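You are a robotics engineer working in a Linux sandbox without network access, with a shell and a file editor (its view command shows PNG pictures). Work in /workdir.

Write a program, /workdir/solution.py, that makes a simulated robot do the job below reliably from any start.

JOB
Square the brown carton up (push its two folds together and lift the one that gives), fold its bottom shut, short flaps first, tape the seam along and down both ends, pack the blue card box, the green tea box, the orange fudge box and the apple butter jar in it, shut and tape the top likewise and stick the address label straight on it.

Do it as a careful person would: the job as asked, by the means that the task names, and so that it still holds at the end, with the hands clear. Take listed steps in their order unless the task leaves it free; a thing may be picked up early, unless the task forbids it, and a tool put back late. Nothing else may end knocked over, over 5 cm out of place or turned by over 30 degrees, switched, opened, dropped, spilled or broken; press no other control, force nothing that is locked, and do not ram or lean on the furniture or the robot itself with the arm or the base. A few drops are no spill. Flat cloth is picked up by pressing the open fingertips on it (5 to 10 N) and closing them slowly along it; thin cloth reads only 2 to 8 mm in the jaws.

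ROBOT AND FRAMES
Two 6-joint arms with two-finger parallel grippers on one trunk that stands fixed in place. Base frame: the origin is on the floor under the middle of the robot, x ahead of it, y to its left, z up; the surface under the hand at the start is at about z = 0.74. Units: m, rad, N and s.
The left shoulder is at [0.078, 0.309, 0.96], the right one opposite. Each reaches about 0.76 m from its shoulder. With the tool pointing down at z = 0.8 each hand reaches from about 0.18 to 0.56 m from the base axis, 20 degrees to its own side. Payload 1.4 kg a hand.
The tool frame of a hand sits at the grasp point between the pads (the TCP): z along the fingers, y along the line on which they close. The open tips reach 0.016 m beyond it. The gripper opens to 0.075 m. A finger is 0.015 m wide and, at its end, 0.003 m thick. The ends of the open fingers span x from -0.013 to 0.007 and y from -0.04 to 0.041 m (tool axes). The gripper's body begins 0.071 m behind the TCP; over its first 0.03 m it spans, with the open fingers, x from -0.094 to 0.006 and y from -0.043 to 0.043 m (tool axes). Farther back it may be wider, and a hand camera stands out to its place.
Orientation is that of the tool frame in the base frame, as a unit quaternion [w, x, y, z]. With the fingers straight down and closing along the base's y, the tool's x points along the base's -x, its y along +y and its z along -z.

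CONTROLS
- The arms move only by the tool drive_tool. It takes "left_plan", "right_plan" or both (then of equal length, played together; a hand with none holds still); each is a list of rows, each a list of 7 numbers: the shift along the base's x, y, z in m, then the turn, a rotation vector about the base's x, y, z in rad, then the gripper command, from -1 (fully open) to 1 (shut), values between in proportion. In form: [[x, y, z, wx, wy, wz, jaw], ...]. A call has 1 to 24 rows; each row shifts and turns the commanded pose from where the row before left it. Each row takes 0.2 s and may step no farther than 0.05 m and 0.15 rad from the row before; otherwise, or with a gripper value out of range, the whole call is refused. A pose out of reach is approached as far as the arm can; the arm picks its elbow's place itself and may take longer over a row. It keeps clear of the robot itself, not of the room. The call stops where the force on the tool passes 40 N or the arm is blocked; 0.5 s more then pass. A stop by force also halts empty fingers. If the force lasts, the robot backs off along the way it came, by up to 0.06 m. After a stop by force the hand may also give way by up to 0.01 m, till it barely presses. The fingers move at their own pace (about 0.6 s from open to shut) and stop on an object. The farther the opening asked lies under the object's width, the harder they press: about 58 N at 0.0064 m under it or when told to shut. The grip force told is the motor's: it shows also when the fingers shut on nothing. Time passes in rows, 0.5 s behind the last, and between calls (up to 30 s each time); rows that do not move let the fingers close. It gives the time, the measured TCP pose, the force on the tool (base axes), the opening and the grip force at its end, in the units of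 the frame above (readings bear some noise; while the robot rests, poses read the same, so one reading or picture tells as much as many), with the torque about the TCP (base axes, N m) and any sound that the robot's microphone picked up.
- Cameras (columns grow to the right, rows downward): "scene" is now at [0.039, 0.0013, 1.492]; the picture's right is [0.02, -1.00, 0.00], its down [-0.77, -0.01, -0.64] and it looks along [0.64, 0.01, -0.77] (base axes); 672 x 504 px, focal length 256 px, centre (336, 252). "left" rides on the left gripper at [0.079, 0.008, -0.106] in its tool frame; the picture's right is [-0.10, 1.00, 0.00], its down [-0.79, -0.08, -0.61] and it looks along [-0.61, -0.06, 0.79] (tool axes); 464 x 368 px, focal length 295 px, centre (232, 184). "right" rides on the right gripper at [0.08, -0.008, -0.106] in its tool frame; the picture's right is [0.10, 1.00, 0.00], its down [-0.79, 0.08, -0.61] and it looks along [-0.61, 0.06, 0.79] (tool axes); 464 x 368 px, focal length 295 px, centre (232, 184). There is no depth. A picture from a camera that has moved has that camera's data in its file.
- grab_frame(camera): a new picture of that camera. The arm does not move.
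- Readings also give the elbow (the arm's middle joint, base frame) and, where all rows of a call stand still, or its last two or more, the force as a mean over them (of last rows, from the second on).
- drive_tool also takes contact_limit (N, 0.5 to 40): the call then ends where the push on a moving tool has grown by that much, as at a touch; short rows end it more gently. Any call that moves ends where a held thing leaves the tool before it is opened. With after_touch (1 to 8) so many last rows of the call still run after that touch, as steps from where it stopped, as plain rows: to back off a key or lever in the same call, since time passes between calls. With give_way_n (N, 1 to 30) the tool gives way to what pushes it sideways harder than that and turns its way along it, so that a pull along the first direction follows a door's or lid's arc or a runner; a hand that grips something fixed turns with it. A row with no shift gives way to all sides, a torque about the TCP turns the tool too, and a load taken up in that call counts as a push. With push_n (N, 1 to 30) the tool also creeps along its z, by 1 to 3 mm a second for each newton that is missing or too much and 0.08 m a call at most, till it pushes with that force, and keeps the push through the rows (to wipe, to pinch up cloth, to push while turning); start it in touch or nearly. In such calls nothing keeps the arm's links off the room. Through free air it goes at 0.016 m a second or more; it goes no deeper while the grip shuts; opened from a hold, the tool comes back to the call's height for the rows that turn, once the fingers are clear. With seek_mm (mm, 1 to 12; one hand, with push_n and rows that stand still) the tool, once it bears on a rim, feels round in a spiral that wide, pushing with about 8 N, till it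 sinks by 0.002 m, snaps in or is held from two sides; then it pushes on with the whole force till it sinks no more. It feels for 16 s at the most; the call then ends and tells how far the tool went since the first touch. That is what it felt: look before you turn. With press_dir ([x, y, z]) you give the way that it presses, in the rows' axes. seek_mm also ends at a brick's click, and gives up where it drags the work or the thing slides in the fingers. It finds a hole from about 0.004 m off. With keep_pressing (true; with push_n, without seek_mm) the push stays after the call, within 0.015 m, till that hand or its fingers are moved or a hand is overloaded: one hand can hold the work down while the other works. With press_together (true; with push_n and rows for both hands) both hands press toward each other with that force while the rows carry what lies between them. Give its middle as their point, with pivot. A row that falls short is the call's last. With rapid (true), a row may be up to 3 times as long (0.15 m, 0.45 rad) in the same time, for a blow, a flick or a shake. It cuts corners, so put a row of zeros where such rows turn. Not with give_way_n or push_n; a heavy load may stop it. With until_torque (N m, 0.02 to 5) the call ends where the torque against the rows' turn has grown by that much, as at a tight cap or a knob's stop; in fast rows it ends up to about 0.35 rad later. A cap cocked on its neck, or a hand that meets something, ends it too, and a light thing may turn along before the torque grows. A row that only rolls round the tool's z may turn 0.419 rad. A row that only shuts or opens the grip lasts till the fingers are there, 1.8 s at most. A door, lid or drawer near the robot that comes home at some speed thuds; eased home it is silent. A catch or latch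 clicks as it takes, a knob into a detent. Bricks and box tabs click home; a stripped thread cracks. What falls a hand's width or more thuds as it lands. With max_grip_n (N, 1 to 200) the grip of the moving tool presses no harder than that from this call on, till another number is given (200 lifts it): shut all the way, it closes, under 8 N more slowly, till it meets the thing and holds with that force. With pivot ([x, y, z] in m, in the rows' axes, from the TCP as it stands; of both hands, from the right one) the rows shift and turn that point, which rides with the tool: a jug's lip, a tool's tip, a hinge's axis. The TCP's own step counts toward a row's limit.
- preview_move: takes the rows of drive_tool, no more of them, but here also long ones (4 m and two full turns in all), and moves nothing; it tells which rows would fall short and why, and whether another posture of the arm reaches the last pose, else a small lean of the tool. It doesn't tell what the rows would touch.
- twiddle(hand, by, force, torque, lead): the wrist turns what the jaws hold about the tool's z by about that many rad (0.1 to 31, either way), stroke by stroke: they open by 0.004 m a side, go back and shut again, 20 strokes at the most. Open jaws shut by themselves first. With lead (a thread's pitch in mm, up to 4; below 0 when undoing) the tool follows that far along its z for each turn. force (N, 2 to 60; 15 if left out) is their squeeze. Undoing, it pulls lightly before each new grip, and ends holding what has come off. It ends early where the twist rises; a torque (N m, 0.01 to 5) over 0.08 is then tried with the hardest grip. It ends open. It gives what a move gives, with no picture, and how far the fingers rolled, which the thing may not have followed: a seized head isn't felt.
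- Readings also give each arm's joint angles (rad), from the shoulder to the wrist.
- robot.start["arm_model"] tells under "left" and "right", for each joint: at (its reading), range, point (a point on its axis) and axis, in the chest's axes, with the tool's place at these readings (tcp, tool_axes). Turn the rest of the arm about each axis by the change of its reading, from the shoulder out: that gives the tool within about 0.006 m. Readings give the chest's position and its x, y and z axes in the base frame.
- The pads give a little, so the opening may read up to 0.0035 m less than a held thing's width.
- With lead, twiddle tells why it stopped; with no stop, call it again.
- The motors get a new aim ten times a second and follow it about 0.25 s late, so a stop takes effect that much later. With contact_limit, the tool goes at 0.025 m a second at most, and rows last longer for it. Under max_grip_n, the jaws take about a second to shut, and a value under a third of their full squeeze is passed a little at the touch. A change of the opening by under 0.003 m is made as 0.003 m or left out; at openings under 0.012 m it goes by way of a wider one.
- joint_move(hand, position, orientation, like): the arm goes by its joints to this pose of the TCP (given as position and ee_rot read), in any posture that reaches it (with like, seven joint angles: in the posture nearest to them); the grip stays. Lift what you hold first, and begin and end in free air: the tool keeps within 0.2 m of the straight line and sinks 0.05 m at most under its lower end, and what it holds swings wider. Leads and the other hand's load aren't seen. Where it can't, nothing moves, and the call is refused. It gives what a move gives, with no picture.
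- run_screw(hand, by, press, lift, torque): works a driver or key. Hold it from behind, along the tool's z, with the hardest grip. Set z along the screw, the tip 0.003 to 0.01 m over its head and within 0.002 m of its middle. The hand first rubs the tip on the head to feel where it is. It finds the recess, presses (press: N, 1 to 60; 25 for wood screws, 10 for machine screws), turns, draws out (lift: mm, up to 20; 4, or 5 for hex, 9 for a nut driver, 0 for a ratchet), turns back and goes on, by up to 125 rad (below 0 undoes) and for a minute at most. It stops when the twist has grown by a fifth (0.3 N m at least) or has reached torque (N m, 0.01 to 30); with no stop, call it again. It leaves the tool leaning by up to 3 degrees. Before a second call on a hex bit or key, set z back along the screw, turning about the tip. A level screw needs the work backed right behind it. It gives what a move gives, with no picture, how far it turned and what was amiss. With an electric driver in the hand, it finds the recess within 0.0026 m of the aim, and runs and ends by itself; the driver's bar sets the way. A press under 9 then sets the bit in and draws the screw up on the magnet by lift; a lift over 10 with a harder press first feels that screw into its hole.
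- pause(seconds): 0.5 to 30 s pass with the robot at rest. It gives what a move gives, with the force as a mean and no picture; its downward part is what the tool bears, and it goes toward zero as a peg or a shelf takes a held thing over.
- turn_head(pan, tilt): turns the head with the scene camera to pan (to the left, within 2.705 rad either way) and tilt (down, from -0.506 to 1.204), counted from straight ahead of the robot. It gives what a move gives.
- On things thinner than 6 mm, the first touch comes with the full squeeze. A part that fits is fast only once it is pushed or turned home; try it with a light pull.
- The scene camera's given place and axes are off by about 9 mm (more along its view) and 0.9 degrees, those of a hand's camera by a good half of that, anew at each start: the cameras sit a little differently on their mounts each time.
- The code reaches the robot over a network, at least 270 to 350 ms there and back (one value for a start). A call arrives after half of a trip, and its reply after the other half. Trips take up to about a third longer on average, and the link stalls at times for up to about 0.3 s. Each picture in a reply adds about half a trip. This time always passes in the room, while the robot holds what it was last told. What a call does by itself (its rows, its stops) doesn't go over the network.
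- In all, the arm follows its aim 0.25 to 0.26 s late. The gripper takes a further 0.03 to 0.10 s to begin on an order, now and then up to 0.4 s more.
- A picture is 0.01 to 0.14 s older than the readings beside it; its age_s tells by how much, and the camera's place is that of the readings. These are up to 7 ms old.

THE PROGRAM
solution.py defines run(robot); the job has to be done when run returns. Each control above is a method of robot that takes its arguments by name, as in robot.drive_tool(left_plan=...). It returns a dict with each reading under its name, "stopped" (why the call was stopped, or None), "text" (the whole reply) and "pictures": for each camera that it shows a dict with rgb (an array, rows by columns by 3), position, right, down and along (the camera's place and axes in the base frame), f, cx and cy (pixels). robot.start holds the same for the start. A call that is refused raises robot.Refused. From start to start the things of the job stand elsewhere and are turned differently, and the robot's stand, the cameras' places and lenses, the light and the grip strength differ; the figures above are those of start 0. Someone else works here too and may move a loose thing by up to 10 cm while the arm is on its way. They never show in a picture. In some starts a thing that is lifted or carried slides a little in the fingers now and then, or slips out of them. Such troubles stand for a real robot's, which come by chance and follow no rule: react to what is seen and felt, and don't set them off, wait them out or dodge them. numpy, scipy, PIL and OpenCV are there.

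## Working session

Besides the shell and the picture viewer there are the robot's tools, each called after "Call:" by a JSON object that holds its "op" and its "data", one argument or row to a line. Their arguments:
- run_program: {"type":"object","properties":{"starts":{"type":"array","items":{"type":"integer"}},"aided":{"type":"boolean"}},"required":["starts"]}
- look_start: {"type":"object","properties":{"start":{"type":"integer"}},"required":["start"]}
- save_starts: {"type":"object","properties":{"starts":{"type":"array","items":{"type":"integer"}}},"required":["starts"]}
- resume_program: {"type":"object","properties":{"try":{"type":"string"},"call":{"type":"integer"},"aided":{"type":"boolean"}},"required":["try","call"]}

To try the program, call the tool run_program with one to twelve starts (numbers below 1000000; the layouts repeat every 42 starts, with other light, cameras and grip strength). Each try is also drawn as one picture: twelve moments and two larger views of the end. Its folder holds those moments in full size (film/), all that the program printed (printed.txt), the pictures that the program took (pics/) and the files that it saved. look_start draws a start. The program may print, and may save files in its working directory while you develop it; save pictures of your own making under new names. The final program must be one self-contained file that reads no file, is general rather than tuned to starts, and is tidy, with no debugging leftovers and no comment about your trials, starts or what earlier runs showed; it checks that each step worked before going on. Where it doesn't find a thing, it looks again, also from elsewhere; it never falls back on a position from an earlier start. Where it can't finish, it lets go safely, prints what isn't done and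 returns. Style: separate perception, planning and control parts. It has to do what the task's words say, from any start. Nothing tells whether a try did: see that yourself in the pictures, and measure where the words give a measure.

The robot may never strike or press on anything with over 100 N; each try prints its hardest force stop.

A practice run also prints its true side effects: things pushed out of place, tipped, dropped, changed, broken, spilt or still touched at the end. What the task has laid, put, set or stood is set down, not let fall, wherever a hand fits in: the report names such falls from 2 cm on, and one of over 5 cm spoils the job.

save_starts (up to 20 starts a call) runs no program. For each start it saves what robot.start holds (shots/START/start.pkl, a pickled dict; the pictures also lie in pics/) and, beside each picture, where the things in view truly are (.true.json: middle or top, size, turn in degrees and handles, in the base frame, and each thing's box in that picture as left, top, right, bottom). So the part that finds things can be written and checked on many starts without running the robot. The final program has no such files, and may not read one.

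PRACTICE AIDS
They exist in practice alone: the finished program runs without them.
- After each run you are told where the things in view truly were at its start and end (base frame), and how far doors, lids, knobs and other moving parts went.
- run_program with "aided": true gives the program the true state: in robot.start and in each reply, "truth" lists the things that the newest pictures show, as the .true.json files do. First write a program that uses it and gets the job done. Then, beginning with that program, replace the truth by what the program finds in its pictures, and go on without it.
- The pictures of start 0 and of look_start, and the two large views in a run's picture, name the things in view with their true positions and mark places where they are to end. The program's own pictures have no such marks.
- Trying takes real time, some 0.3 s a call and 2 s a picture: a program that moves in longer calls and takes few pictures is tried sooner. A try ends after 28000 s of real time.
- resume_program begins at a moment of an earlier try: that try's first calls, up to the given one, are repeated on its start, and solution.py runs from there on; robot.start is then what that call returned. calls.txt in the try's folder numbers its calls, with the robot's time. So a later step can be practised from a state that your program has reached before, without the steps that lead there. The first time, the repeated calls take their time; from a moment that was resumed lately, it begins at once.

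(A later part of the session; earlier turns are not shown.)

```bash
cd /workdir && cat src/30_things.py src/50_planning.py
```

```text
# ======================================================================================
# Things
# ======================================================================================

def disc(radius, *heights):
    angles = np.arange(0, 360, 22.5)
    return np.vstack([vectors(radius * cosd(angles), radius * sind(angles), z) for z in heights])


@dataclass(frozen=True)
class Thing:
    """Something that stands on the table: boxes give its bulk, hulls its outline in a picture."""
    x: float
    y: float
    yaw: float

    @property
    def frame(self):
        return Frame.level(self.x, self.y, self.yaw)

    def boxes(self):
        raise NotImplementedError

    def hulls(self):
        return [box.corners() for box in self.boxes()]

    def holes(self):
        return []

    def points(self, spacing=0.04):
        return np.vstack([box.points(spacing) for box in self.boxes()])

    def apart(self, other):
        return np.hypot(self.x - other.x, self.y - other.y)

    def is_near(self, other, distance, angle):
        return self.apart(other) < distance and abs(self.yaw - other.yaw) < angle

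    def toward(self, other, shares):
        """Frames on the way to the place of another."""
        return Frame.level(self.x + (other.x - self.x) * shares, self.y + (other.y - self.y) * shares,
                           self.yaw + (other.yaw - self.yaw) * shares)


@dataclass(frozen=True)
class Table(Thing):
    """Its frame lies in the middle of the near edge."""
    DEPTH, WIDTH = 0.65, 1.2

    def boxes(self):
        return [self.frame.box((0, -self.WIDTH / 2, -0.03), (self.DEPTH, self.WIDTH / 2, 0))]

    def hulls(self):
        return [self.boxes()[0].corners()[1::2]]

    def inset(self, points):
        """How far points lie within the edges."""
        x, y, _ = np.moveaxis(self.frame.local(points), -1, 0)
        return np.min([x, self.DEPTH - x, self.WIDTH / 2 - np.abs(y)], 0)


@dataclass(frozen=True)
class Leaflet(Thing):
    """A board that leans away from the robot; its frame lies on its foot."""
    WIDTH, HEIGHT, LEAN = 0.42, 0.297, 28

    def boxes(self):
        return [self.frame.child(NIL, Ry(self.LEAN)).box((-0.004, -self.WIDTH / 2, 0),
                                                         (0.05, self.WIDTH / 2, self.HEIGHT))]

    def hulls(self):
        return [self.frame.child(NIL, Ry(self.LEAN)).box((0, -self.WIDTH / 2, 0),
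                                                         (0, self.WIDTH / 2, self.HEIGHT)).corners()]


LABEL = V(0.114, 0.076, 0)


@dataclass(frozen=True)
class Feeder(Thing):
    """The label lies on top and juts out toward the frame's -x."""
    name = 'label feeder'
    HEIGHT, LABEL_AT = 0.075, -0.026

    def boxes(self):
        return [self.frame.box((-0.056, -0.057, 0), (0.056, 0.057, self.HEIGHT)), self.label()]

    def label(self):
        return Box(self.frame.at(self.LABEL_AT, 0, self.HEIGHT), self.frame.axes, LABEL / 2)

    def hulls(self):
        return [self.boxes()[0].corners()]

    def holes(self):
        return [self.label().corners()]


@dataclass(frozen=True)
class Label(Thing):
    """The label on the shut carton, with its long side along the frame's y."""

    def boxes(self):
        return [Box(self.frame.at(0, 0, Carton.WALL + Carton.CARD), self.frame.axes, LABEL[[1, 0, 2]] / 2)]


@dataclass(frozen=True)
class Good(Thing):
    name: str
    size: tuple
    tint: tuple                         # log of red over green and of green over blue
    tolerance: tuple                    # spread in hue and least share of the tint's strength
    round: bool = False
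    z: float = TABLE_Z

    @property
    def frame(self):
        return Frame.level(self.x, self.y, self.yaw, self.z)

    def boxes(self):
        long, wide, high = self.size
        return [self.frame.box((-long / 2, -wide / 2, 0), (long / 2, wide / 2, high))]

    def turns(self, step):
        """Angles by which it is worth turning."""
        return V(0) if self.round else np.arange(-90, 91, step)

    def hulls(self):
        """Of the jar, only the lid."""
        long, _, high = self.size
        return [self.frame.place(disc(long / 2, high - 0.011, high))] if self.round else super().hulls()


GOODS = [Good(0, 0, 0, 'blue card box', (0.09, 0.058, 0.02), (-0.33, -0.55), (0.5, 0.3)),
         Good(0, 0, 0, 'green tea box', (0.1, 0.052, 0.038), (-0.42, 0.46), (0.5, 0.22)),
         Good(0, 0, 0, 'orange fudge box', (0.075, 0.048, 0.03), (0.62, 0.8), (0.4, 0.5)),
         Good(0, 0, 0, 'apple butter jar', (0.048, 0.048, 0.048), (0.17, 0.63), (0.27, 0.4), round=True)]


@dataclass(frozen=True)
class Gun(Thing):
    """The tape gun on its side; its frame lies under the roller, with x from handle to roller."""
    name = 'tape gun'
    ROLL = V(-0.117, 0.056, 0)
    HANDLE = 0.022                      # its width in the jaws
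    MIDDLE = 0.029                      # height of the tape's and the handle's middle
    WEIGHT, CENTRE = 4.5, V(-0.155, 0.05, MIDDLE)

    def recentred(self, yaw):
        """The gun as if it had turned from the given yaw about its middle, not about the roller."""
        x, y, _ = (Rz(yaw) - Rz(self.yaw)) @ self.CENTRE
        return replace(self, x=self.x + x, y=self.y + y)

    def handle(self):
        return self.frame.box((-0.294, 0.02, 0.013), (-0.175, 0.045, 0.045))

    def boxes(self):
        return [self.handle(), self.frame.box((-0.12, -0.013, 0), (0.013, 0.035, 0.056)),
                *[self.frame.child(self.ROLL, Rz(yaw)).box((-0.056, -0.03, 0), (0.056, 0.03, 0.058))
                  for yaw in (0, 60, 120)]]

    def hulls(self):
        """Only the red parts: handle and hub."""
        return [self.handle().corners(), self.frame.place(self.ROLL + disc(0.038, 0.056))]


@dataclass(frozen=True)
class HeldGun:
    """The gun in a hand, and how it has slid and tipped from the grasp that was meant."""
    hand: Frame
    meant: Frame
    slid: float = 0.0
    tipped: float = 0.0

    @property
    def grasp(self):
        """The tool's frame in the gun's."""
        return Frame(self.meant.origin - V(self.slid, 0, 0), Ry(-self.tipped) @ self.meant.axes)

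    def hulls(self):
        """Handle, roll, plate, and the tape from the roll to the roller."""
        roller, roll = disc(0.013, 0.005, 0.053), Gun.ROLL + disc(0.056, 0.005, 0.053)
        plate = np.vstack([disc(0.013, 0), Gun.ROLL + disc(0.03, 0)])
        parts = Gun(0, 0, 0).handle().corners() - TABLE_Z * UP, roll, plate, np.vstack([roller, roll[3::16]])
        return [self.hand.place(self.grasp.local(part)) for part in parts]

    def holes(self):
        return []


@dataclass(frozen=True)
class Carton(Thing):
    """The carton, lying on a long wall or standing on one end, with its frame on the table.

    The lead end faces the robot or is up. Flap angles count inward from straight on; those of the
    lead end are, as it stands, the near, right, far and left flap's.
    """
    standing: bool = False
    shear: float = 2.0                  # angle between the walls: 0 flat, 90 square
    near: float = 0.0
    right: float = 0.0
    far: float = 0.0
    left: float = 0.0
    tail_shut: bool = False

    name = 'carton'
    LONG, WIDE, WALL, FLAP, CARD = 0.2234, 0.1634, 0.101, 0.08, 0.0035

    @property
    def rim(self):
        """Frame in the middle of the upper flaps' hinges, as the carton stands."""
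        return self.frame.child(V(0, 0, self.WALL + (0.002 if self.tail_shut else self.FLAP + 0.001)))

    def panels(self):
        """The four corners of each wall, then of each lead flap, then of each open tail flap."""
        slant = self.WIDE * V(sind(self.shear), -cosd(self.shear), 0)
        first = V(0, self.LONG / 2, 0) - (slant / 2 if self.standing else 0)
        ring = first + np.array([NIL, V(0, -self.LONG, 0), V(0, -self.LONG, 0) + slant, slant])
        start, end = ring, np.roll(ring, -1, 0)
        inward = np.cross(UP, end - start) / length(end - start)[:, None]
        angles = V(self.near, self.right, self.far, self.left)[:, None]
        sunk = V(0, 0.004, 0, 0.004)[:, None] * UP
        reach = self.FLAP * (cosd(angles) * UP + sind(angles) * inward)

        def strip(low, high):
            return np.stack([start + low, end + low, end + high, start + high], 1)
        quads = [strip(-self.WALL * UP, NIL), strip(-sunk, reach - sunk)]
        if not self.tail_shut:
            quads.append(strip(-self.WALL * UP, sunk - (self.WALL + self.FLAP) * UP))
        if self.standing:
            return self.rim.place(np.concatenate(quads))
        return self.frame.child(V(-self.WALL / 2, 0, self.CARD), Ry(-90)).place(np.concatenate(quads))

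    def mouth(self):
        """The outer corners of the lead flaps."""
        return self.panels()[4:8, 2:].reshape(-1, 3)

    def hulls(self):
        panels = self.panels()
        return [*panels, panels[:4, 0] if self.tail_shut else panels[8:, 2]]

    def boxes(self):
        boxes = []
        for a, b, _, d in self.panels():
            u, v = (b - a) / length(b - a), (d - a) / length(d - a)
            boxes.append(Box((b + d) / 2, np.c_[u, v, np.cross(u, v)],
                             V(length(b - a), length(d - a), self.CARD) / 2))
        return boxes


@dataclass
class Scene:
    """What is known to be where."""
    table: Table
    leaflet: Leaflet
    brown_print: np.ndarray             # points of the leaflet that could be taken for the carton
    feeder: Feeder = None
    gun: Gun = None
    carton: Carton = None
    goods: dict = field(default_factory=dict)

    def things(self, *without):
        things = [self.leaflet, self.feeder, self.gun, self.carton, *self.goods.values()]
        return [thing for thing in things if thing and not any(thing is out for out in without)]

    def room(self, *without):
        return Room([box for thing in self.things(*without) for box in thing.boxes()], self.table.boxes())


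# ======================================================================================
# Planning: paths, reach and clearance
# ======================================================================================

@dataclass
class Path:
    """Course of one spot of a hand, with the tool's axes, the opening and the push at each key.

    Arrays with one more leading axis hold variants of the same course.
    """
    arm: Arm
    points: np.ndarray
    turns: np.ndarray
    gaps: np.ndarray = 0.0
    pushes: np.ndarray = (0, 0, 0)
    spot: np.ndarray = tuple(TIP)
    held: np.ndarray = None             # points, in the tool frame, of what the hand holds

    def __post_init__(self):
        self.spot = np.asarray(self.spot, float)
        shape = np.broadcast_shapes((1,), np.shape(self.points)[:-1], np.shape(self.turns)[:-2],
                                    np.shape(self.gaps), np.shape(self.pushes)[:-1])
        for name, tail in (('points', (3,)), ('turns', (3, 3)), ('gaps', ()), ('pushes', (3,))):
            setattr(self, name, np.broadcast_to(np.asarray(getattr(self, name), float), shape + tail))

    def __len__(self):
        return len(self.points)

    def __getitem__(self, keys):
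        return replace(self, points=self.points[keys], turns=self.turns[keys],
                       gaps=self.gaps[keys], pushes=self.pushes[keys])

    def __add__(self, later):
        """This course and then a later one, both told by the later one's spot."""
        first = replace(self, points=self.tcp() + self.turns @ later.spot)
        return replace(later, **{name: np.concatenate([getattr(first, name), getattr(later, name)])
                                 for name in ('points', 'turns', 'gaps', 'pushes')})

    def tcp(self):
        return self.points - self.turns @ self.spot

    def shifted(self, shift, **changes):
        return replace(self, points=self.points + shift, **changes)

    def within(self, frame):
        """The course, told in a frame or in one frame for each key, in the base frame."""
        return replace(self, points=frame.place(self.points), turns=frame.axes @ self.turns,
                       pushes=turned(frame.axes, self.pushes))

    def joints(self):
        return self.arm.solve(self.tcp(), self.turns)

    def aims(self):
        """Joint angles to command so that the soft joints give the pushes, and their margin."""
        joints, margin = self.joints()
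        if self.pushes.any():
            joints = joints + turned(self.arm.jacobian(joints, self.spot), self.pushes) / Arm.STIFFNESS
            margin = np.minimum(margin, np.minimum(joints - Arm.LOW, Arm.HIGH - joints).min(-1))
        return joints, margin

    def steps(self, step):
        """How many rows each leg between two keys needs."""
        return np.ceil(np.max([length(np.diff(self.points, axis=0)) / step,
                               length(turn_between(self.turns[:-1], self.turns[1:])) / min(0.13, 8 * step),
                               length(np.diff(self.pushes, axis=0)) / 2.5,
                               np.ones(len(self) - 1)], 0) - 1e-6).astype(int)

    def divided(self, counts):
        """The course after its first key, with each leg cut into so many equal parts."""
        leg = np.repeat(np.arange(len(counts)), counts)
        part = np.concatenate([np.arange(1, n + 1) / n for n in counts])[:, None]
        swing = turn_between(self.turns[leg], self.turns[leg + 1]) * part

        def between(values):
            return values[leg] + (values[leg + 1] - values[leg]) * part
        return replace(self, points=between(self.points), turns=turn_of(swing) @ self.turns[leg],
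                       gaps=between(self.gaps[:, None])[:, 0], pushes=between(self.pushes))

    def swept(self):
        """Balls (x, y, z, radius) that the arm fills along the course."""
        centres, radii = self.arm.balls(self.joints()[0], self.gaps.max(), self.held)
        return np.c_[centres.reshape(-1, 3), np.tile(radii, len(self))]


@dataclass
class Room:
    """What an arm has to keep clear of. Finger ends and held things may meet the touched boxes."""
    boxes: list
    touched: list
    balls: list = ()                    # of the other arm: a radius and a tree of centres for each size

    MARGIN, SELF_MARGIN = 0.03, 0.016   # what is liked, and what the robot keeps between its arms

    def holding(self, *boxes):
        return replace(self, boxes=[*self.boxes, *boxes])

    def touching(self, *boxes):
        return replace(self, touched=[*self.touched, *boxes])

    def solid(self):
        return replace(self.holding(*self.touched), touched=[])

    def beside(self, *paths):
        """The room with the other arm on the given paths."""
        balls = np.vstack([np.empty((0, 4))] + [path.swept() for path in paths])
        sizes = np.ceil(balls[:, 3] / 0.0045) * 0.0045
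        return replace(self, balls=[(balls[sizes == size, 3].max(), cKDTree(balls[sizes == size, :3]))
                                    for size in np.unique(sizes)])

    def space(self, points):
        """How far points stay from what may not be touched."""
        return np.min([box.distance(points) for box in (PLATFORM, *self.boxes)], 0)

    def clearance(self, arm, joints, gap=0.0, held=None, aims=None):
        centres, radii = arm.balls(joints, gap, held)
        shy = np.ones(len(radii), bool)
        shy[:FINGER_BALLS] = shy[len(HAND):-len(Arm.RADII)] = False
        least = arm.leeway(joints if aims is None else aims, gap, held)
        for boxes, some in ((self.boxes, slice(None)), (self.touched, shy)):
            for box in boxes:
                least = np.minimum(least, (box.distance(centres[..., some, :]) - radii[some]).min(-1))
        for radius, tree in self.balls:
            apart = tree.query(centres, distance_upper_bound=radius + 0.09)[0]
            least = np.minimum(least, (apart - radii).min(-1) - radius - self.SELF_MARGIN)
        return least

    def route(self, arm, start, goal, gap, held):
        """Postures, ending with the goal, between which the arm can go straight in joint space."""
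        weights = V(0.4, 0.4, 0.3, 0.22, 0.18, 0.12)
        ends = np.array([start, goal])
        at_ends = self.clearance(arm, ends, gap, held) - 0.002

        def apart(first, second):
            return length((first - second) * weights)

        def free(first, second, widening):
            first, second = np.broadcast_arrays(np.atleast_2d(first), np.atleast_2d(second))
            parts = np.linspace(0, 1, int(apart(first, second).max() / 0.02) + 3)[:, None]
            postures = first[:, None] + (second - first)[:, None] * parts
            wanted = np.minimum(self.MARGIN, (at_ends + widening * apart(postures[..., None, :], ends)).min(-1))
            return (self.clearance(arm, postures, gap, held) >= wanted).all(-1)

        if free(start, goal, 0.15)[0]:
            return [goal]
        random = np.random.default_rng(0)
        for widening, spread in itertools.product((0.15, 0.06, 0.01), (0.25, 0.45, 0.7, 0.35)):
            vias = start + (goal - start) * random.uniform(-0.2, 1.2, (160, 1)).clip(0, 1)
            vias = vias + spread * (random.normal(size=(160, 6)) - V(0, 0.6, 0.3, 0, 0, 0))
            vias = vias.clip(Arm.LOW + (0.1, 0.5, 0.5, 0.1, 0.4, 0.1), Arm.HIGH - (0.1, 0.1, 0.3, 0.1, 0.4, 0.1))
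            vias = vias[(arm.solve(*arm.chain(vias)[:2])[1] > 0.05)
                        & (self.clearance(arm, vias, gap, held) > self.MARGIN)][:60]
            if not len(vias):
                continue
            first, last = vias[free(start, vias, widening)], vias[free(goal, vias, widening)]
            ways = apart(start, first)[:, None] + apart(first[:, None], last) + apart(last, goal)
            i, j = np.unravel_index(np.argsort(ways, None)[:60], ways.shape)
            for k in np.flatnonzero(free(first[i], last[j], widening))[:1] if len(i) else ():
                return [first[i[k]], last[j[k]], goal]
        raise Setback(f'the {arm.name} arm finds no free way')


@dataclass
class Plan:
    """The paths of a step, what they cost, and the points through which its things are moved."""
    paths: list = field(default_factory=list)
    cost: float = 0.0
    moved: list = field(default_factory=list)

    def __iter__(self):
        return iter(self.paths)

    def __add__(self, other):
        return Plan(self.paths + other.paths, self.cost + other.cost, self.moved + other.moved)

    def swept(self):
        """Balls (x, y, z, radius) that arms and things fill in this step."""
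        return np.vstack([path.swept() for path in self.paths]
                         + [np.c_[points.reshape(-1, 3), np.zeros(points.size // 3)] for points in self.moved])


def choices(*values):
    """Every combination of the values given, as columns that broadcast against a path's keys."""
    return np.array(list(itertools.product(*values)), float).T[..., None]


def tightness(clearance):
    return np.where(clearance > 0, 6 * np.maximum(1 - clearance / Room.MARGIN, 0) ** 2, np.inf)


def choose(costs, *phases):
    """The variant that is best in reach, clearance and its own cost over phases of room and path."""
    arm = phases[0][1].arm
    margin = np.min([path.aims()[1].min(-1) for _, path in phases], 0)
    costs = np.ravel(costs) + 4 * np.maximum(1 - margin / 0.25, 0) ** 2
    order = [i for i in np.argsort(costs) if margin[i] > 0.02]
    choice, lowest = None, np.inf
    for some in (order[i:i + 12] for i in range(0, len(order), 12)):
        if costs[some[0]] >= lowest - 0.1:
            break
        clear = np.min([room.clearance(arm, path[some].joints()[0], path.gaps.max(), path.held, path[some].aims()[0]).min(-1)
                        for room, path in phases], 0)
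        total = costs[some] + tightness(clear)
        if total.min() < lowest:
            choice, lowest = some[total.argmin()], total.min()
    if choice is None:
        raise Setback(f'the {arm.name} hand has no {"room" if order else "reach"} for the move')
    return Plan([path[choice] for _, path in phases], lowest)


def sweep(room, points):
    """The plan of moving a thing through the given points."""
    cost = float(tightness(room.space(points).min() - Carton.CARD))      # flat card may lie between the points
    if cost == np.inf:
        raise Setback('there is no room to move the thing')
    return Plan([], cost, [points])


def cheapest(options, planner, compare=10):
    """The best option and its plan among the first few, by their own costs, that can be planned."""
    plans, trouble = [], Setback('there is no place for the move')
    for cost, option in sorted(options, key=lambda pair: pair[0]):
        try:
            plans.append((option, planner(option) + Plan(cost=cost)))
        except Setback as setback:
            trouble = setback
        if len(plans) == compare:
            break
    if not plans:
        raise trouble
    return min(plans, key=lambda pair: pair[1].cost)


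def by_either_hand(planner):
    return cheapest([(0, arm) for arm in ARMS], planner)[1]
```

```bash
cd /workdir && export OMP_NUM_THREADS=1; cat > t_bias.py <<'E'
"""held good's true centre against the model's TCP, along the closing line; and seen-true of the carton, in carton x"""
import dv,sys
from core import *
import core
for run in sys.argv[1:]:
  for st,L in dv.logs(run):
    o=[]
    for e in L:
        if not e['note'].startswith('pack') or e['camera']!='scene' or 'state' not in e: continue
        nm=e['note'][9:]; t=e['T'].get(nm)
        if not t or t['centre'][2]<0.85 or e['right_finger_gap']>0.065: continue
        v,S=dv.view_of(e); P=Frame(*RIGHT.chain(dv.joints(e,RIGHT))[:2]); d=P.axes.T@(V(*t['centre'])-P.origin)
        c=true_carton(e['T'],S.carton)[0]; ax=S.carton.frame.axes[:,0]; s=np.sign(P.axes[:,1]@ax)
        o.append('%s hand%+.0f cart%+.0f'%(nm[:2],s*d[1]*1e3,(c.frame.origin-S.carton.frame.origin)@ax*1e3 if c else np.nan))
    if o: print(run,st,*o,sep=' | ')
E
timeout 500 python t_bias.py 093 095 096 097 098
```

```text
093 | 43 | bl hand+2 cart+5 | gr hand+1 cart+5 | or hand+2 cart+5 | ap hand+2 cart+5
093 | 53 | bl hand+2 cart+6 | gr hand+1 cart+5 | or hand+2 cart+5 | ap hand+2 cart+5
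095 | 42 | bl hand+1 cart+3 | gr hand-0 cart+4 | or hand+0 cart+4 | ap hand+0 cart+3
095 | 44 | bl hand+2 cart+4 | gr hand+2 cart+4 | or hand+1 cart+5 | ap hand+3 cart+4
095 | 51 | bl hand+2 cart+4 | gr hand+1 cart+3 | or hand+1 cart+4 | ap hand+1 cart+3
095 | 52 | bl hand+1 cart+4 | gr hand+0 cart+4 | or hand+1 cart+4 | ap hand+1 cart+4
095 | 53 | bl hand+3 cart+5 | gr hand+3 cart+5 | or hand+2 cart+5 | ap hand+1 cart+5
095 | 56 | bl hand+4 cart+4 | gr hand+2 cart+5 | or hand+1 cart+4 | ap hand+3 cart+4
098 | 62 | bl hand+1 cart+6 | gr hand-1 cart+6 | or hand-0 cart+7 | ap hand+0 cart+6
098 | 65 | bl hand+0 cart+4 | gr hand-0 cart+3 | or hand+1 cart+4 | ap hand-0 cart+4
```

```bash
cd /workdir && cat src/20_robot.py; grep -n "class Calibration" -A75 src/40_perception.py; grep -n "def find_fingertip" -A32 src/40_perception.py
```

```text
# ======================================================================================
# Robot model
# ======================================================================================

DOWN = np.diag([-1.0, 1.0, -1.0])       # fingers down, closing along y, camera toward the robot
TIP = V(0, 0, 0.016)                    # fingertips in the tool frame
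OPEN = 0.075
PLATFORM = BASE.box((-0.3, -0.45, 0.6), (0.16, 0.45, 0.893))
TRUNK = BASE.box((-0.1, -0.06, 0.8), (0.055, 0.06, 1.6))

# Balls round one half of a hand: x, y, z, radius and the share of the opening added to y.
HALF_HAND = np.array(
    [(0, .001, .013, .004, .5), (-.002, .003, -.003, .007, .5), (-.004, .005, -.022, .01, .5),
     (-.005, .009, -.042, .012, .5), (-.028, .008, -.048, .012, .5), (-.006, .011, -.06, .013, .5),
     (-.035, .011, -.062, .012, .5), (-.062, .011, -.066, .01, .5)]
    + [ball for x in (-.009, -.044, -.079)
       for ball in ((x, .03, -.086, .017, 0), (x, .016, -.08, .012, .5))])
HAND = np.vstack([np.stack([HALF_HAND, HALF_HAND * (1, -1, 1, 1, -1)], 1).reshape(-1, 5),
                  [(-.044, 0, -.115, .032, 0), (-.044, 0, -.15, .032, 0), (.08, 0, -.11, .018, 0),
                   (.045, 0, -.115, .009, 0), (.015, 0, -.115, .009, 0)]])
# The ends of the shut fingers: back and front edge, half the thickness and z of some sections.
SECTIONS = [np.array([(x, y, z) for x in (back, front) for y in (-half, half)])
            for back, front, half, z in ((-.005, .005, .002, .016), (-.011, .006, .004, .006),
                                         (-.028, .006, .011, -.019), (-.058, .006, .02, -.045))]
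SHUT_FINGERS = [np.vstack(pair) for pair in zip(SECTIONS, SECTIONS[1:])]
FINGER_BALLS = 8                        # the first balls of HAND cover the ends of the fingers
CAMERA_BALL = len(HAND) - 3


class Arm:
    """Kinematics and bulk of one arm; every method also takes stacks of poses.

    Joints are told as the motors read them. The links stand otherwise, by their sag and by errors
    (of each joint's zero, then of the arm's place) that are found by calibration.
    """

    LOW = V(-2.583, -1.536, 0.035, -1.536, 0.035, -2.059)
    HIGH = V(3.019, 2.059, 3.054, 1.536, 3.107, 2.059)
    STIFFNESS = V(80, 80, 80, 10, 10, 10)
    FLEX = V(0, 0.0008, 0.0009, 0.007, 0.017, 0)
    UPPER, FORE, CRANK, LINK = 0.264, np.hypot(0.245, 0.06), np.arctan2(0.06, 0.245), 0.074
    WRIST_TO_TCP = V(0.0439, 0, 0.1663)
    RADII = V(0.032, 0.035, 0.04, 0.075, 0.05, 0.033, 0.036, 0.03, *[0.04] * 6)
    PARKED = V(-1.5, -0.4, 1.95, 0.9, np.pi / 2, 0)

    def __init__(self, name, side):
        self.name, self.side = name, side
        self.root = V(0.06, 0.3 * side, 0.96)
        self.errors = np.zeros(9)

    def sag(self, joints):
        _, lift, bend, nod, sway, _ = np.moveaxis(joints, -1, 0)
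        pitch = lift + bend + nod - np.pi / 2
        at_nod = np.cos(pitch) * (1.09 + 0.62 * np.sin(sway))
        at_bend = at_nod + 4.9 * np.sin(lift + bend - self.CRANK)
        return self.FLEX * np.stack([0 * lift, at_bend + 8.4 * np.sin(lift), at_bend, at_nod,
                                     0.62 * np.cos(sway) * np.sin(pitch), 0 * lift], -1)

    def chain(self, joints, errors=None):
        """TCP, tool axes, and a point on and the direction of each joint's axis."""
        errors = self.errors if errors is None else errors
        tcp, turn, points, axes = self.ideal(joints + errors[:6] + self.sag(joints))
        return tcp + errors[6:], turn, points + errors[6:], axes

    def ideal(self, joints):
        """The chain as the robot reckons it."""
        swing, lift, bend, nod, sway, roll = np.moveaxis(joints, -1, 0)[..., None]
        out = turned(Rz(np.degrees(-self.side * swing[..., 0])), V(1, 0, 0))
        across = np.cross(UP, out)
        shoulder = self.root + 0.02 * out
        elbow = shoulder + self.UPPER * (np.sin(lift) * out + np.cos(lift) * UP)
        fore = lift + bend - self.CRANK
        knuckle = elbow + self.FORE * (np.sin(fore) * out + np.cos(fore) * UP)
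        pitch = lift + bend + nod - np.pi / 2
        link, top = np.cos(pitch) * out - np.sin(pitch) * UP, np.sin(pitch) * out + np.cos(pitch) * UP
        wrist = knuckle + self.LINK * link
        z = np.sin(sway) * link - self.side * np.cos(sway) * across
        x = -np.cos(roll) * top - self.side * np.sin(roll) * np.cross(top, z)
        turn = np.stack([x, np.cross(z, x), z], -1)
        points = np.stack([self.root + 0 * out, shoulder, elbow, knuckle, wrist, wrist], -2)
        axes = np.stack([-self.side * UP + 0 * out, across, across, across,
                         self.side * top, -self.side * z], -2)
        return wrist + turn @ self.WRIST_TO_TCP, turn, points, axes

    def solve(self, tcp, turn):
        """Joint angles for a pose, and their margin from the limits (below 0: out of reach)."""
        wrist = tcp - turn @ self.WRIST_TO_TCP - self.root - self.errors[6:]
        swing = np.arctan2(wrist[..., 1], wrist[..., 0])
        out = vectors(np.cos(swing), np.sin(swing), 0)
        x, z = turn[..., 0], turn[..., 2]
        sway = np.arcsin(np.clip((z * np.cross(UP, out)).sum(-1), -1, 1))
        pitch = np.arctan2(-z[..., 2], (z * out).sum(-1))
        far = length(wrist[..., :2]) - 0.02 - self.LINK * np.cos(pitch)
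        high = wrist[..., 2] + self.LINK * np.sin(pitch)
        span = np.hypot(far, high)
        cosine = (span ** 2 - self.UPPER ** 2 - self.FORE ** 2) / (2 * self.UPPER * self.FORE)
        bend = np.arccos(np.clip(cosine, -1, 1))
        lift = np.arctan2(far, high) - np.arctan2(self.FORE * np.sin(bend),
                                                  self.UPPER + self.FORE * np.cos(bend))
        top = out * np.sin(pitch)[..., None] + UP * np.cos(pitch)[..., None]
        roll = np.arctan2((x * np.cross(top, z)).sum(-1), -(x * top).sum(-1))
        joints = np.stack([-self.side * swing, lift, bend + self.CRANK,
                           pitch - lift - bend - self.CRANK + np.pi / 2,
                           np.pi / 2 + self.side * sway, -self.side * roll], -1)
        joints = joints - self.errors[:6] - self.sag(joints)
        margin = np.minimum(joints - self.LOW, self.HIGH - joints).min(-1)
        margin = np.minimum(margin, (self.UPPER + self.FORE - 0.004 - span) * 10)
        return joints, np.minimum(margin, (length(wrist[..., :2]) - 0.08) * 5)

    def jacobian(self, joints, spot):
        """Shift of a spot on the tool for each joint (6 by 3)."""
        tcp, turn, points, axes = self.chain(joints)
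        return np.cross(axes, (tcp + turn @ spot)[..., None, :] - points)

    def balls(self, joints, gap=0.0, held=None, ideal=False):
        """Centres and radii of balls round the hand, what it holds and the arm, in this order."""
        tcp, turn, points, axes = self.ideal(joints) if ideal else self.chain(joints)
        carried = HAND[:, :4] + np.outer(HAND[:, 4], V(0, gap, 0, 0))
        if held is not None:
            carried = np.vstack([carried, np.c_[held, np.full(len(held), 0.004)]])
        _, shoulder, elbow, knuckle, wrist, _ = np.moveaxis(points, -2, 0)
        bow = np.cross(knuckle - elbow, axes[..., 2, :]) * 0.055 / self.FORE
        top = self.side * axes[..., 4, :]
        links = [wrist, (wrist + knuckle) / 2, knuckle, elbow, elbow + bow,
                 wrist + 0.04 * top, wrist + 0.07 * top, 0.75 * wrist + 0.25 * knuckle + 0.06 * top]
        links += [elbow + (knuckle - elbow) * t + bow * (1 - t) for t in (0.15, 0.35, 0.55, 0.75)]
        links += [shoulder + (elbow - shoulder) * t for t in (0.5, 0.75)]
        centres = tcp[..., None, :] + carried[:, :3] @ np.swapaxes(turn, -1, -2)
        return (np.concatenate([centres, np.stack(links, -2)], -2),
                np.r_[carried[:, 3], self.RADII])

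    def leeway(self, aims, gap=0.0, held=None):
        """How far a command stays from those that the robot, by its own reckoning, holds to meet its body."""
        centres, radii = self.balls(aims, gap, held, ideal=True)
        radii[CAMERA_BALL] += 0.012
        return (np.minimum(PLATFORM.distance(centres), TRUNK.distance(centres)) - radii).min(-1)


LEFT, RIGHT = ARMS = Arm('left', 1), Arm('right', -1)


def other(arm):
    return RIGHT if arm is LEFT else LEFT


363:class Calibration:
364-    """Errors of the scene camera's mount and of the arms, from fingertips seen in pictures.
365-
366-    The unknowns are of unit spread. With the tool straight down in front of its shoulder, an arm's
367-    TCP is nearly where it is read, whatever the errors of its joints.
368-    """
369-
370-    MOUNT = np.r_[0.006, 0.006, 0.009, np.radians([0.6] * 3)]
371-    ZEROS = np.radians([0.4, 0.15, 0.15, 2.4, 1.2, 2.7])
372-    PLACE, NOISE = 0.0015, 0.55
373-
374-    def __init__(self):
375-        self.unknowns, self.covariance = np.zeros(24), np.eye(24)
376-        self.sightings = []
377-        self.levers = {}
378-        for arm in ARMS:
379-            arm.errors = np.zeros(9)
380-            self.levers[arm] = arm.jacobian(arm.solve(V(0.33, 0.3 * arm.side, 0.95), DOWN)[0], NIL)
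381-
382-    def camera(self, camera, unknowns=None):
383-        return camera.adjusted(self.MOUNT * (self.unknowns if unknowns is None else unknowns)[:6])
384-
385-    def errors(self, arm, unknowns):
386-        own = unknowns[6:15] if arm is LEFT else unknowns[15:]
387-        zeros = self.ZEROS * own[:6]
388-        return np.r_[zeros, self.PLACE * own[6:] - zeros @ self.levers[arm]]
389-
390-    def pixel(self, unknowns, camera, arm, joints):
391-        tcp, turn = arm.chain(joints, self.errors(arm, unknowns))[:2]
392-        return self.camera(camera, unknowns).project(tcp + turn @ TIP)
393-
394-    def doubt(self, *sighting):
395-        """Covariance of the pixel at which a fingertip should be seen."""
396-        centre = self.pixel(self.unknowns, *sighting)
397-        slopes = np.stack([self.pixel(self.unknowns + step, *sighting) - centre
398-                           for step in 0.01 * np.eye(24)], -1) / 0.01
399-        return slopes @ self.covariance @ np.swapaxes(slopes, -1, -2) + self.NOISE ** 2 * np.eye(2)
400-
401-    def add(self, pixel, *sighting):
402-        self.sightings.append((pixel, sighting))
403-
404-        def residuals(unknowns):
405-            misses = np.ravel([self.pixel(unknowns, *seen) - at for at, seen in self.sightings])
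406-            return np.r_[unknowns, 2.5 * np.arcsinh(misses / self.NOISE / 2.5)]
407-        solution = least_squares(residuals, self.unknowns)
408-        self.unknowns, self.covariance = solution.x, np.linalg.inv(solution.jac.T @ solution.jac)
409-        for arm in ARMS:
410-            arm.errors = self.errors(arm, self.unknowns)
411-
412-
337:def find_fingertip(view, empty, pose, reach):
338-    """Pixel of the shut fingers' tip, within reach of where it should be, against a view without them."""
339-    zoom, radius = 5, 9
340-    expected = view.project(pose.place(TIP))
341-    corner, size = np.round(expected).astype(int) - radius - reach, 2 * (radius + reach) + 1
342-    if corner.min() < 0 or (corner + size > view.shape[::-1]).any():
343-        return None
344-    window = np.s_[corner[1]:corner[1] + size, corner[0]:corner[0] + size]
345-    now, before = view.tone[window], empty.tone[window]
346-    hulls = [pose.place(hull) for hull in SHUT_FINGERS]
347-    beside = ~view.mask(hulls, 2)[window]
348-    change = np.float32(length(now - before * np.median(now[beside] / (before[beside] + 1e-3), 0)))
349-    cover = ramp(change / np.maximum(cv2.dilate(change, np.ones((7, 7))), 0.2), 0.15, 0.7)
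350-    cover = cv2.resize(np.float32(cover), None, fx=zoom, fy=zoom, interpolation=cv2.INTER_LINEAR)
351-    shape = np.zeros(cover.shape, np.uint8)
352-    view.draw(shape, hulls, 1, corner, zoom)
353-    margin = reach * zoom
354-    shape = cv2.GaussianBlur(np.float32(shape), (0, 0), 0.6 * zoom)[margin:-margin, margin:-margin]
355-    middle = len(shape) // 2
356-    weight = cv2.circle(np.zeros_like(shape), (middle, middle), middle, 1, -1)
357-    misfit, _, shift, _ = cv2.minMaxLoc(cv2.matchTemplate(cover, shape, cv2.TM_SQDIFF, mask=weight))
358-    shift = (V(*shift) - margin) / zoom
359-    good = misfit < 0.25 * (shape * weight).sum() and np.abs(shift).max() < reach
360-    return expected + shift if good else None
361-
362-
363-class Calibration:
364-    """Errors of the scene camera's mount and of the arms, from fingertips seen in pictures.
365-
366-    The unknowns are of unit spread. With the tool straight down in front of its shoulder, an arm's
367-    TCP is nearly where it is read, whatever the errors of its joints.
368-    """
369-
```

```bash
cd /workdir && export OMP_NUM_THREADS=1; cat > t_bias2.py <<'E'
import dv,sys
from core import *
import core
U=[];R=[];seen=set()
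for run in sys.argv[1:]:
  for st,L in dv.logs(run):
    if st in seen: continue
    E=[e for e in L if e['note'].startswith('make') and e['camera']=='scene' and 'state' in e]
    if not E: continue
    seen.add(st); e=E[0]; v,S=dv.view_of(e); u=loads(e['state'])['unknowns']; U.append(u)
    raw=View(Camera.of(e['pic']),e['pic']['rgb'])
    # shift of a table point between raw and calibrated camera
    p=V(.45,-.15,TABLE_Z); px=v.project(p); d=raw.axes@np.r_[(px-V(e['pic']['cx'],e['pic']['cy']))/e['pic']['f'],1] if 0 else None
    j=np.stack([raw.project(p+x)-raw.project(p) for x in .001*np.eye(3)[:2]],1); sh=np.linalg.solve(j,px-raw.project(p))
    row=[*(-sh)]
    c=true_carton(e['T'],S.carton)[0]; row+=[(S.carton.x-c.x)*1e3,(S.carton.y-c.y)*1e3]
    for g in S.goods.values():
        t=true_thing(e['T'],g); row+=[(g.x-t.x)*1e3,(g.y-t.y)*1e3] if t else [np.nan]*2
    t=true_thing(e['T'],S.feeder); row+=[(S.feeder.x-t.x)*1e3,(S.feeder.y-t.y)*1e3] if t else [np.nan]*2
    R.append(row)
U,R=np.array(U),np.array(R); print(len(U)); print('mean',U.mean(0)); print('std ',U.std(0))
print('cal shift, carton, blue, green, orange, jar, feeder'); print(np.nanmedian(R,0)); print(np.nanstd(R,0))
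E
timeout 500 python t_bias2.py 098 097 096 095 093; grep -n "class Camera" -A32 src/*.py | cut -d- -f3- | head -60; grep -n TABLE_Z src/10* | head -3
```

```text
21
mean [-0.2 -0.3 -0.3 -1.   0.1 -0.3 -0.1 -0.2 -0.   0.2 -0.1 -0.3 -0.   0.5 -0.1 -0.2 -0.1 -0.   0.2 -0.3  0.   0.  -0.5 -0. ]
std  [0.8 0.6 0.8 0.5 0.9 0.8 0.7 0.4 0.2 1.1 0.8 0.7 0.2 0.3 0.4 0.7 0.3 0.2 1.  0.8 0.7 0.2 0.4 0.4]
cal shift, carton, blue, green, orange, jar, feeder
[-5.5  4.7 -5.4  0.9 -3.8 -0.2 -3.6 -0.7 -4.4 -1.3 -7.3 -1.3 -4.8 -1.3]
[ 8.  10.1  1.5  1.8  1.6  0.9  1.2  0.8  1.7  1.3 23.7  2.9  2.1  1.3]
src/40_perception.py:17:class Camera(Frame):
    focal: float
    centre: np.ndarray

    @staticmethod
    def of(picture):
        return Camera(V(*picture['position']), np.c_[picture['right'], picture['down'], picture['along']],
                      picture['f'], V(picture['cx'], picture['cy']) - 0.5)

    def adjusted(self, errors):
        """The camera shifted and turned in its own axes."""
        return replace(self, origin=self.place(errors[:3]), axes=self.axes @ turn_of(errors[3:6]))

    def project(self, points):
        local = self.local(points)
        return self.centre + self.focal * local[..., :2] / np.maximum(local[..., 2:], 0.02)

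    def ground(self, pixels, z=TABLE_Z):
        u, v = np.moveaxis((pixels - self.centre) / self.focal, -1, 0)
        rays = self.along(u, v, 1)
        return self.origin + rays * ((z - self.origin[2]) / np.minimum(rays[..., 2:], -1e-3))


class View(Camera):
    """One picture, with its camera and with its colours told relative to the table's."""

    def __init__(self, camera, rgb):
        super().__init__(camera.origin, camera.axes, camera.focal, camera.centre)
        rgb = np.asarray(rgb, np.float32)
        self.shape = rgb.shape[:2]
        self.hidden = np.zeros(self.shape, bool)
        sample = rgb[self.mask([BASE.box((0.3, -0.6, TABLE_Z), (0.6, 0.35, TABLE_Z)).corners()])]
        sample = sample if len(sample) > 500 else rgb.reshape(-1, 3)
32:TABLE_Z = 0.74
102:    def level(x, y, yaw, z=TABLE_Z):
```

```bash
cd /workdir && export OMP_NUM_THREADS=1; cat > t_bias3.py <<'E'
import dv,sys,pickle
from core import *
import core
for run in sys.argv[1:]:
  for st,L in dv.logs(run):
    E=[e for e in L if e['note'].startswith('square') and 'state' in e]
    if not E: continue
    v,S=dv.view_of(E[0]); C=pickle.load(open(f'runs/{run}_start{st}/calls.pkl','rb'))
    z=[(Frame(*LEFT.chain(dv.joints(r,LEFT))[:2]).place(TIP)[2]-TABLE_Z)*1e3 for n,nm,r,note in C if note.startswith('square') and nm=='drive_tool']
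    zr=[(Frame(*RIGHT.chain(dv.joints(r,RIGHT))[:2]).place(TIP)[2]-TABLE_Z)*1e3 for n,nm,r,note in C if note.startswith('square') and nm=='drive_tool']
    print(st,'left min %.1f right min %.1f'%(min(z),min(zr)),end=' | ')
E
timeout 500 python t_bias3.py 098; echo; ls t_*.py | tr '\n' ' '
```

```text
49 left min 1.3 right min -1.0 | 50 left min 0.0 right min -1.0 | 58 left min 1.9 right min -0.9 | 59 left min 1.5 right min 0.6 | 61 left min -0.8 right min -0.6 | 62 left min 1.1 right min -0.6 | 63 left min -0.4 right min -1.3 | 64 left min -0.9 right min -0.7 | 65 left min 1.1 right min -0.2 | 
```

```bash
cd /workdir; export OMP_NUM_THREADS=1; cat > t_bias4.py <<'E'
"""collect sightings and the true pixels of table points for each start"""
import dv,sys,pickle
from core import *
import core
D={}
for run in sys.argv[1:]:
  for st,L in dv.logs(run):
    if st in D or not L[0]['note'].startswith('find'): continue
    E=[e for e in L if e['note'].startswith('make') and e['camera']=='scene' and 'state' in e]
    if not E: continue
    F=[e for e in L if e['note'].startswith('find') and e['camera']=='scene']
    empty=dv.view_of(F[0])[0]; sights=[]
    for e in F[1:]:
        v=dv.view_of(e)[0]
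        arms=[a for a in ARMS if np.abs(dv.joints(e,a)-Arm.PARKED).max()>.15]
        if len(arms)!=1: continue
        a=arms[0]; q=dv.joints(e,a); first=not any(s[2]==a.name for s in sights)
        px=find_fingertip(v,empty,Frame(*a.chain(q)[:2]),14 if first else 8)
        if px is not None: sights.append((px,e['pic']|{'rgb':0},a.name,q,e['pic'].get('age_s')))
    e=E[0]; v,S=dv.view_of(e); pts=[]
    for g in [*list(S.goods.values())[:3],S.feeder,S.carton]:
        t=true_carton(e['T'],g)[0] if g is S.carton else true_thing(e['T'],g)
        if t and t.apart(g)<.015:
            z=TABLE_Z+(g.size[2]*.7 if isinstance(g,Good) else .05 if g is S.feeder else .005)
            pts.append((v.project(V(g.x,g.y,z)),V(t.x,t.y,z)))
    D[st]=sights,pts,e['pic']|{'rgb':0}
    print(st,len(sights),end='; ')
pickle.dump(D,open('sights.pkl','wb'))
E
timeout 550 python t_bias4.py 098 097 096 095 093
cat > t_bias5.py <<'E'
import pickle,dv
from core import *
D=pickle.load(open('sights.pkl','rb')); A={a.name:a for a in ARMS}
def solve(st,par,truth):
    sights,pts,pic=D[st]; C=Calibration(); S=[(px,Camera.of(p),A[n],q) for px,p,n,q,_ in sights]; cam=Camera.of(pic)
    def miss(u):
        o=[]
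        for px,c,a,q in S:
            tcp,turn=a.chain(q,C.errors(a,u))[:2]; o.append(C.camera(c,u).project(tcp+turn@(TIP+par[:3]*1e-3)+par[3:6]*1e-3)-px)
        return np.ravel(o)
    def things(u): return np.array([C.camera(cam,u).ground(px,t[2])-t for px,t in pts])[:,:2]*1e3
    def res(u): return np.r_[u,2.5*np.arcsinh(miss(u)/.55/2.5),things(u).ravel()/1.2*truth]
    r=least_squares(res,np.zeros(24)); return r,things(r.x),res
par=np.zeros(6); H=np.zeros((6,6)); g=np.zeros(6)
for st in D:
    r,_,res=solve(st,par,1); J=[]
    for k in range(6):
        par[k]+=.1; J.append((res(r.x)-r.fun)/.1); par[k]-=.1
    J=np.array(J).T; J=J-r.jac@np.linalg.lstsq(r.jac,J,rcond=None)[0]; H+=J.T@J; g+=J.T@r.fun
for idx in ([0,1,2,3,4,5],[0,2],[2],[0],[3],[5],[3,5],[0,2,3]):
    h=H[np.ix_(idx,idx)]; x=-np.linalg.solve(h,g[idx]); print(idx,x,np.sqrt(np.diag(np.linalg.inv(h))),'gain %.0f'%(-g[idx]@x))
E
timeout 500 python t_bias5.py
```

```text
49 16; 50 16; 55 16; 58 16; 59 26; 61 17; 62 16; 63 16; 64 15; 65 16; 42 15; 44 16; 46 18; 47 30; 51 16; 52 16; 53 15; 54 16; 56 16; 57 15; 43 16; [0, 1, 2, 3, 4, 5] [-0.6  0.4 -1.   2.3 -0.2  2.8] [0.1 0.3 0.2 0.4 0.4 0.6] gain 179
[0, 2] [-0.7 -0.9] [0.1 0.2] gain 72
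[2] [-0.9] [0.2] gain 34
[0] [-0.6] [0.1] gain 36
[3] [3.6] [0.4] gain 96
[5] [4.4] [0.5] gain 71
[3, 5] [2.7 2.3] [0.4 0.6] gain 109
[0, 2, 3] [-0.6 -0.9  3.4] [0.1 0.2 0.4] gain 157
```

```bash
cd /workdir && export OMP_NUM_THREADS=1; sed -i '/^par=np.zeros/,$d' t_bias5.py; cat >> t_bias5.py <<'E'
for par in (np.zeros(6),V(0,0,0,4,0,0),V(-.6,0,-.9,3.4,0,0),V(-.6,0,-1,2.5,0,2.5),V(-.6,0,-1,3,0,2)):
    T=[solve(st,par,0)[1] for st in D]; c=np.array([t[-1] for t in T]); g=np.vstack([t[:-1] for t in T])
    print(par,'carton',c.mean(0),c.std(0),'goods',g.mean(0),g.std(0))
E
timeout 500 python t_bias5.py
```

```text
[0. 0. 0. 0. 0. 0.] carton [-5.   0.7] [1.7 1.9] goods [-4.1 -1. ] [1.8 1.2]
[0. 0. 0. 4. 0. 0.] carton [-0.8  0.6] [1.7 1.9] goods [ 0.1 -0.9] [1.8 1.2]
[-0.6  0.  -0.9  3.4  0.   0. ] carton [-1.3  0.8] [1.7 1.9] goods [-0.5 -1. ] [1.8 1.2]
[-0.6  0.  -1.   2.5  0.   2.5] carton [-0.9  0.2] [1.8 2. ] goods [ 0.1 -0.6] [1.7 1.1]
[-0.6  0.  -1.   3.   0.   2. ] carton [-0.7  0.3] [1.7 2. ] goods [ 0.4 -0.6] [1.7 1.1]
```

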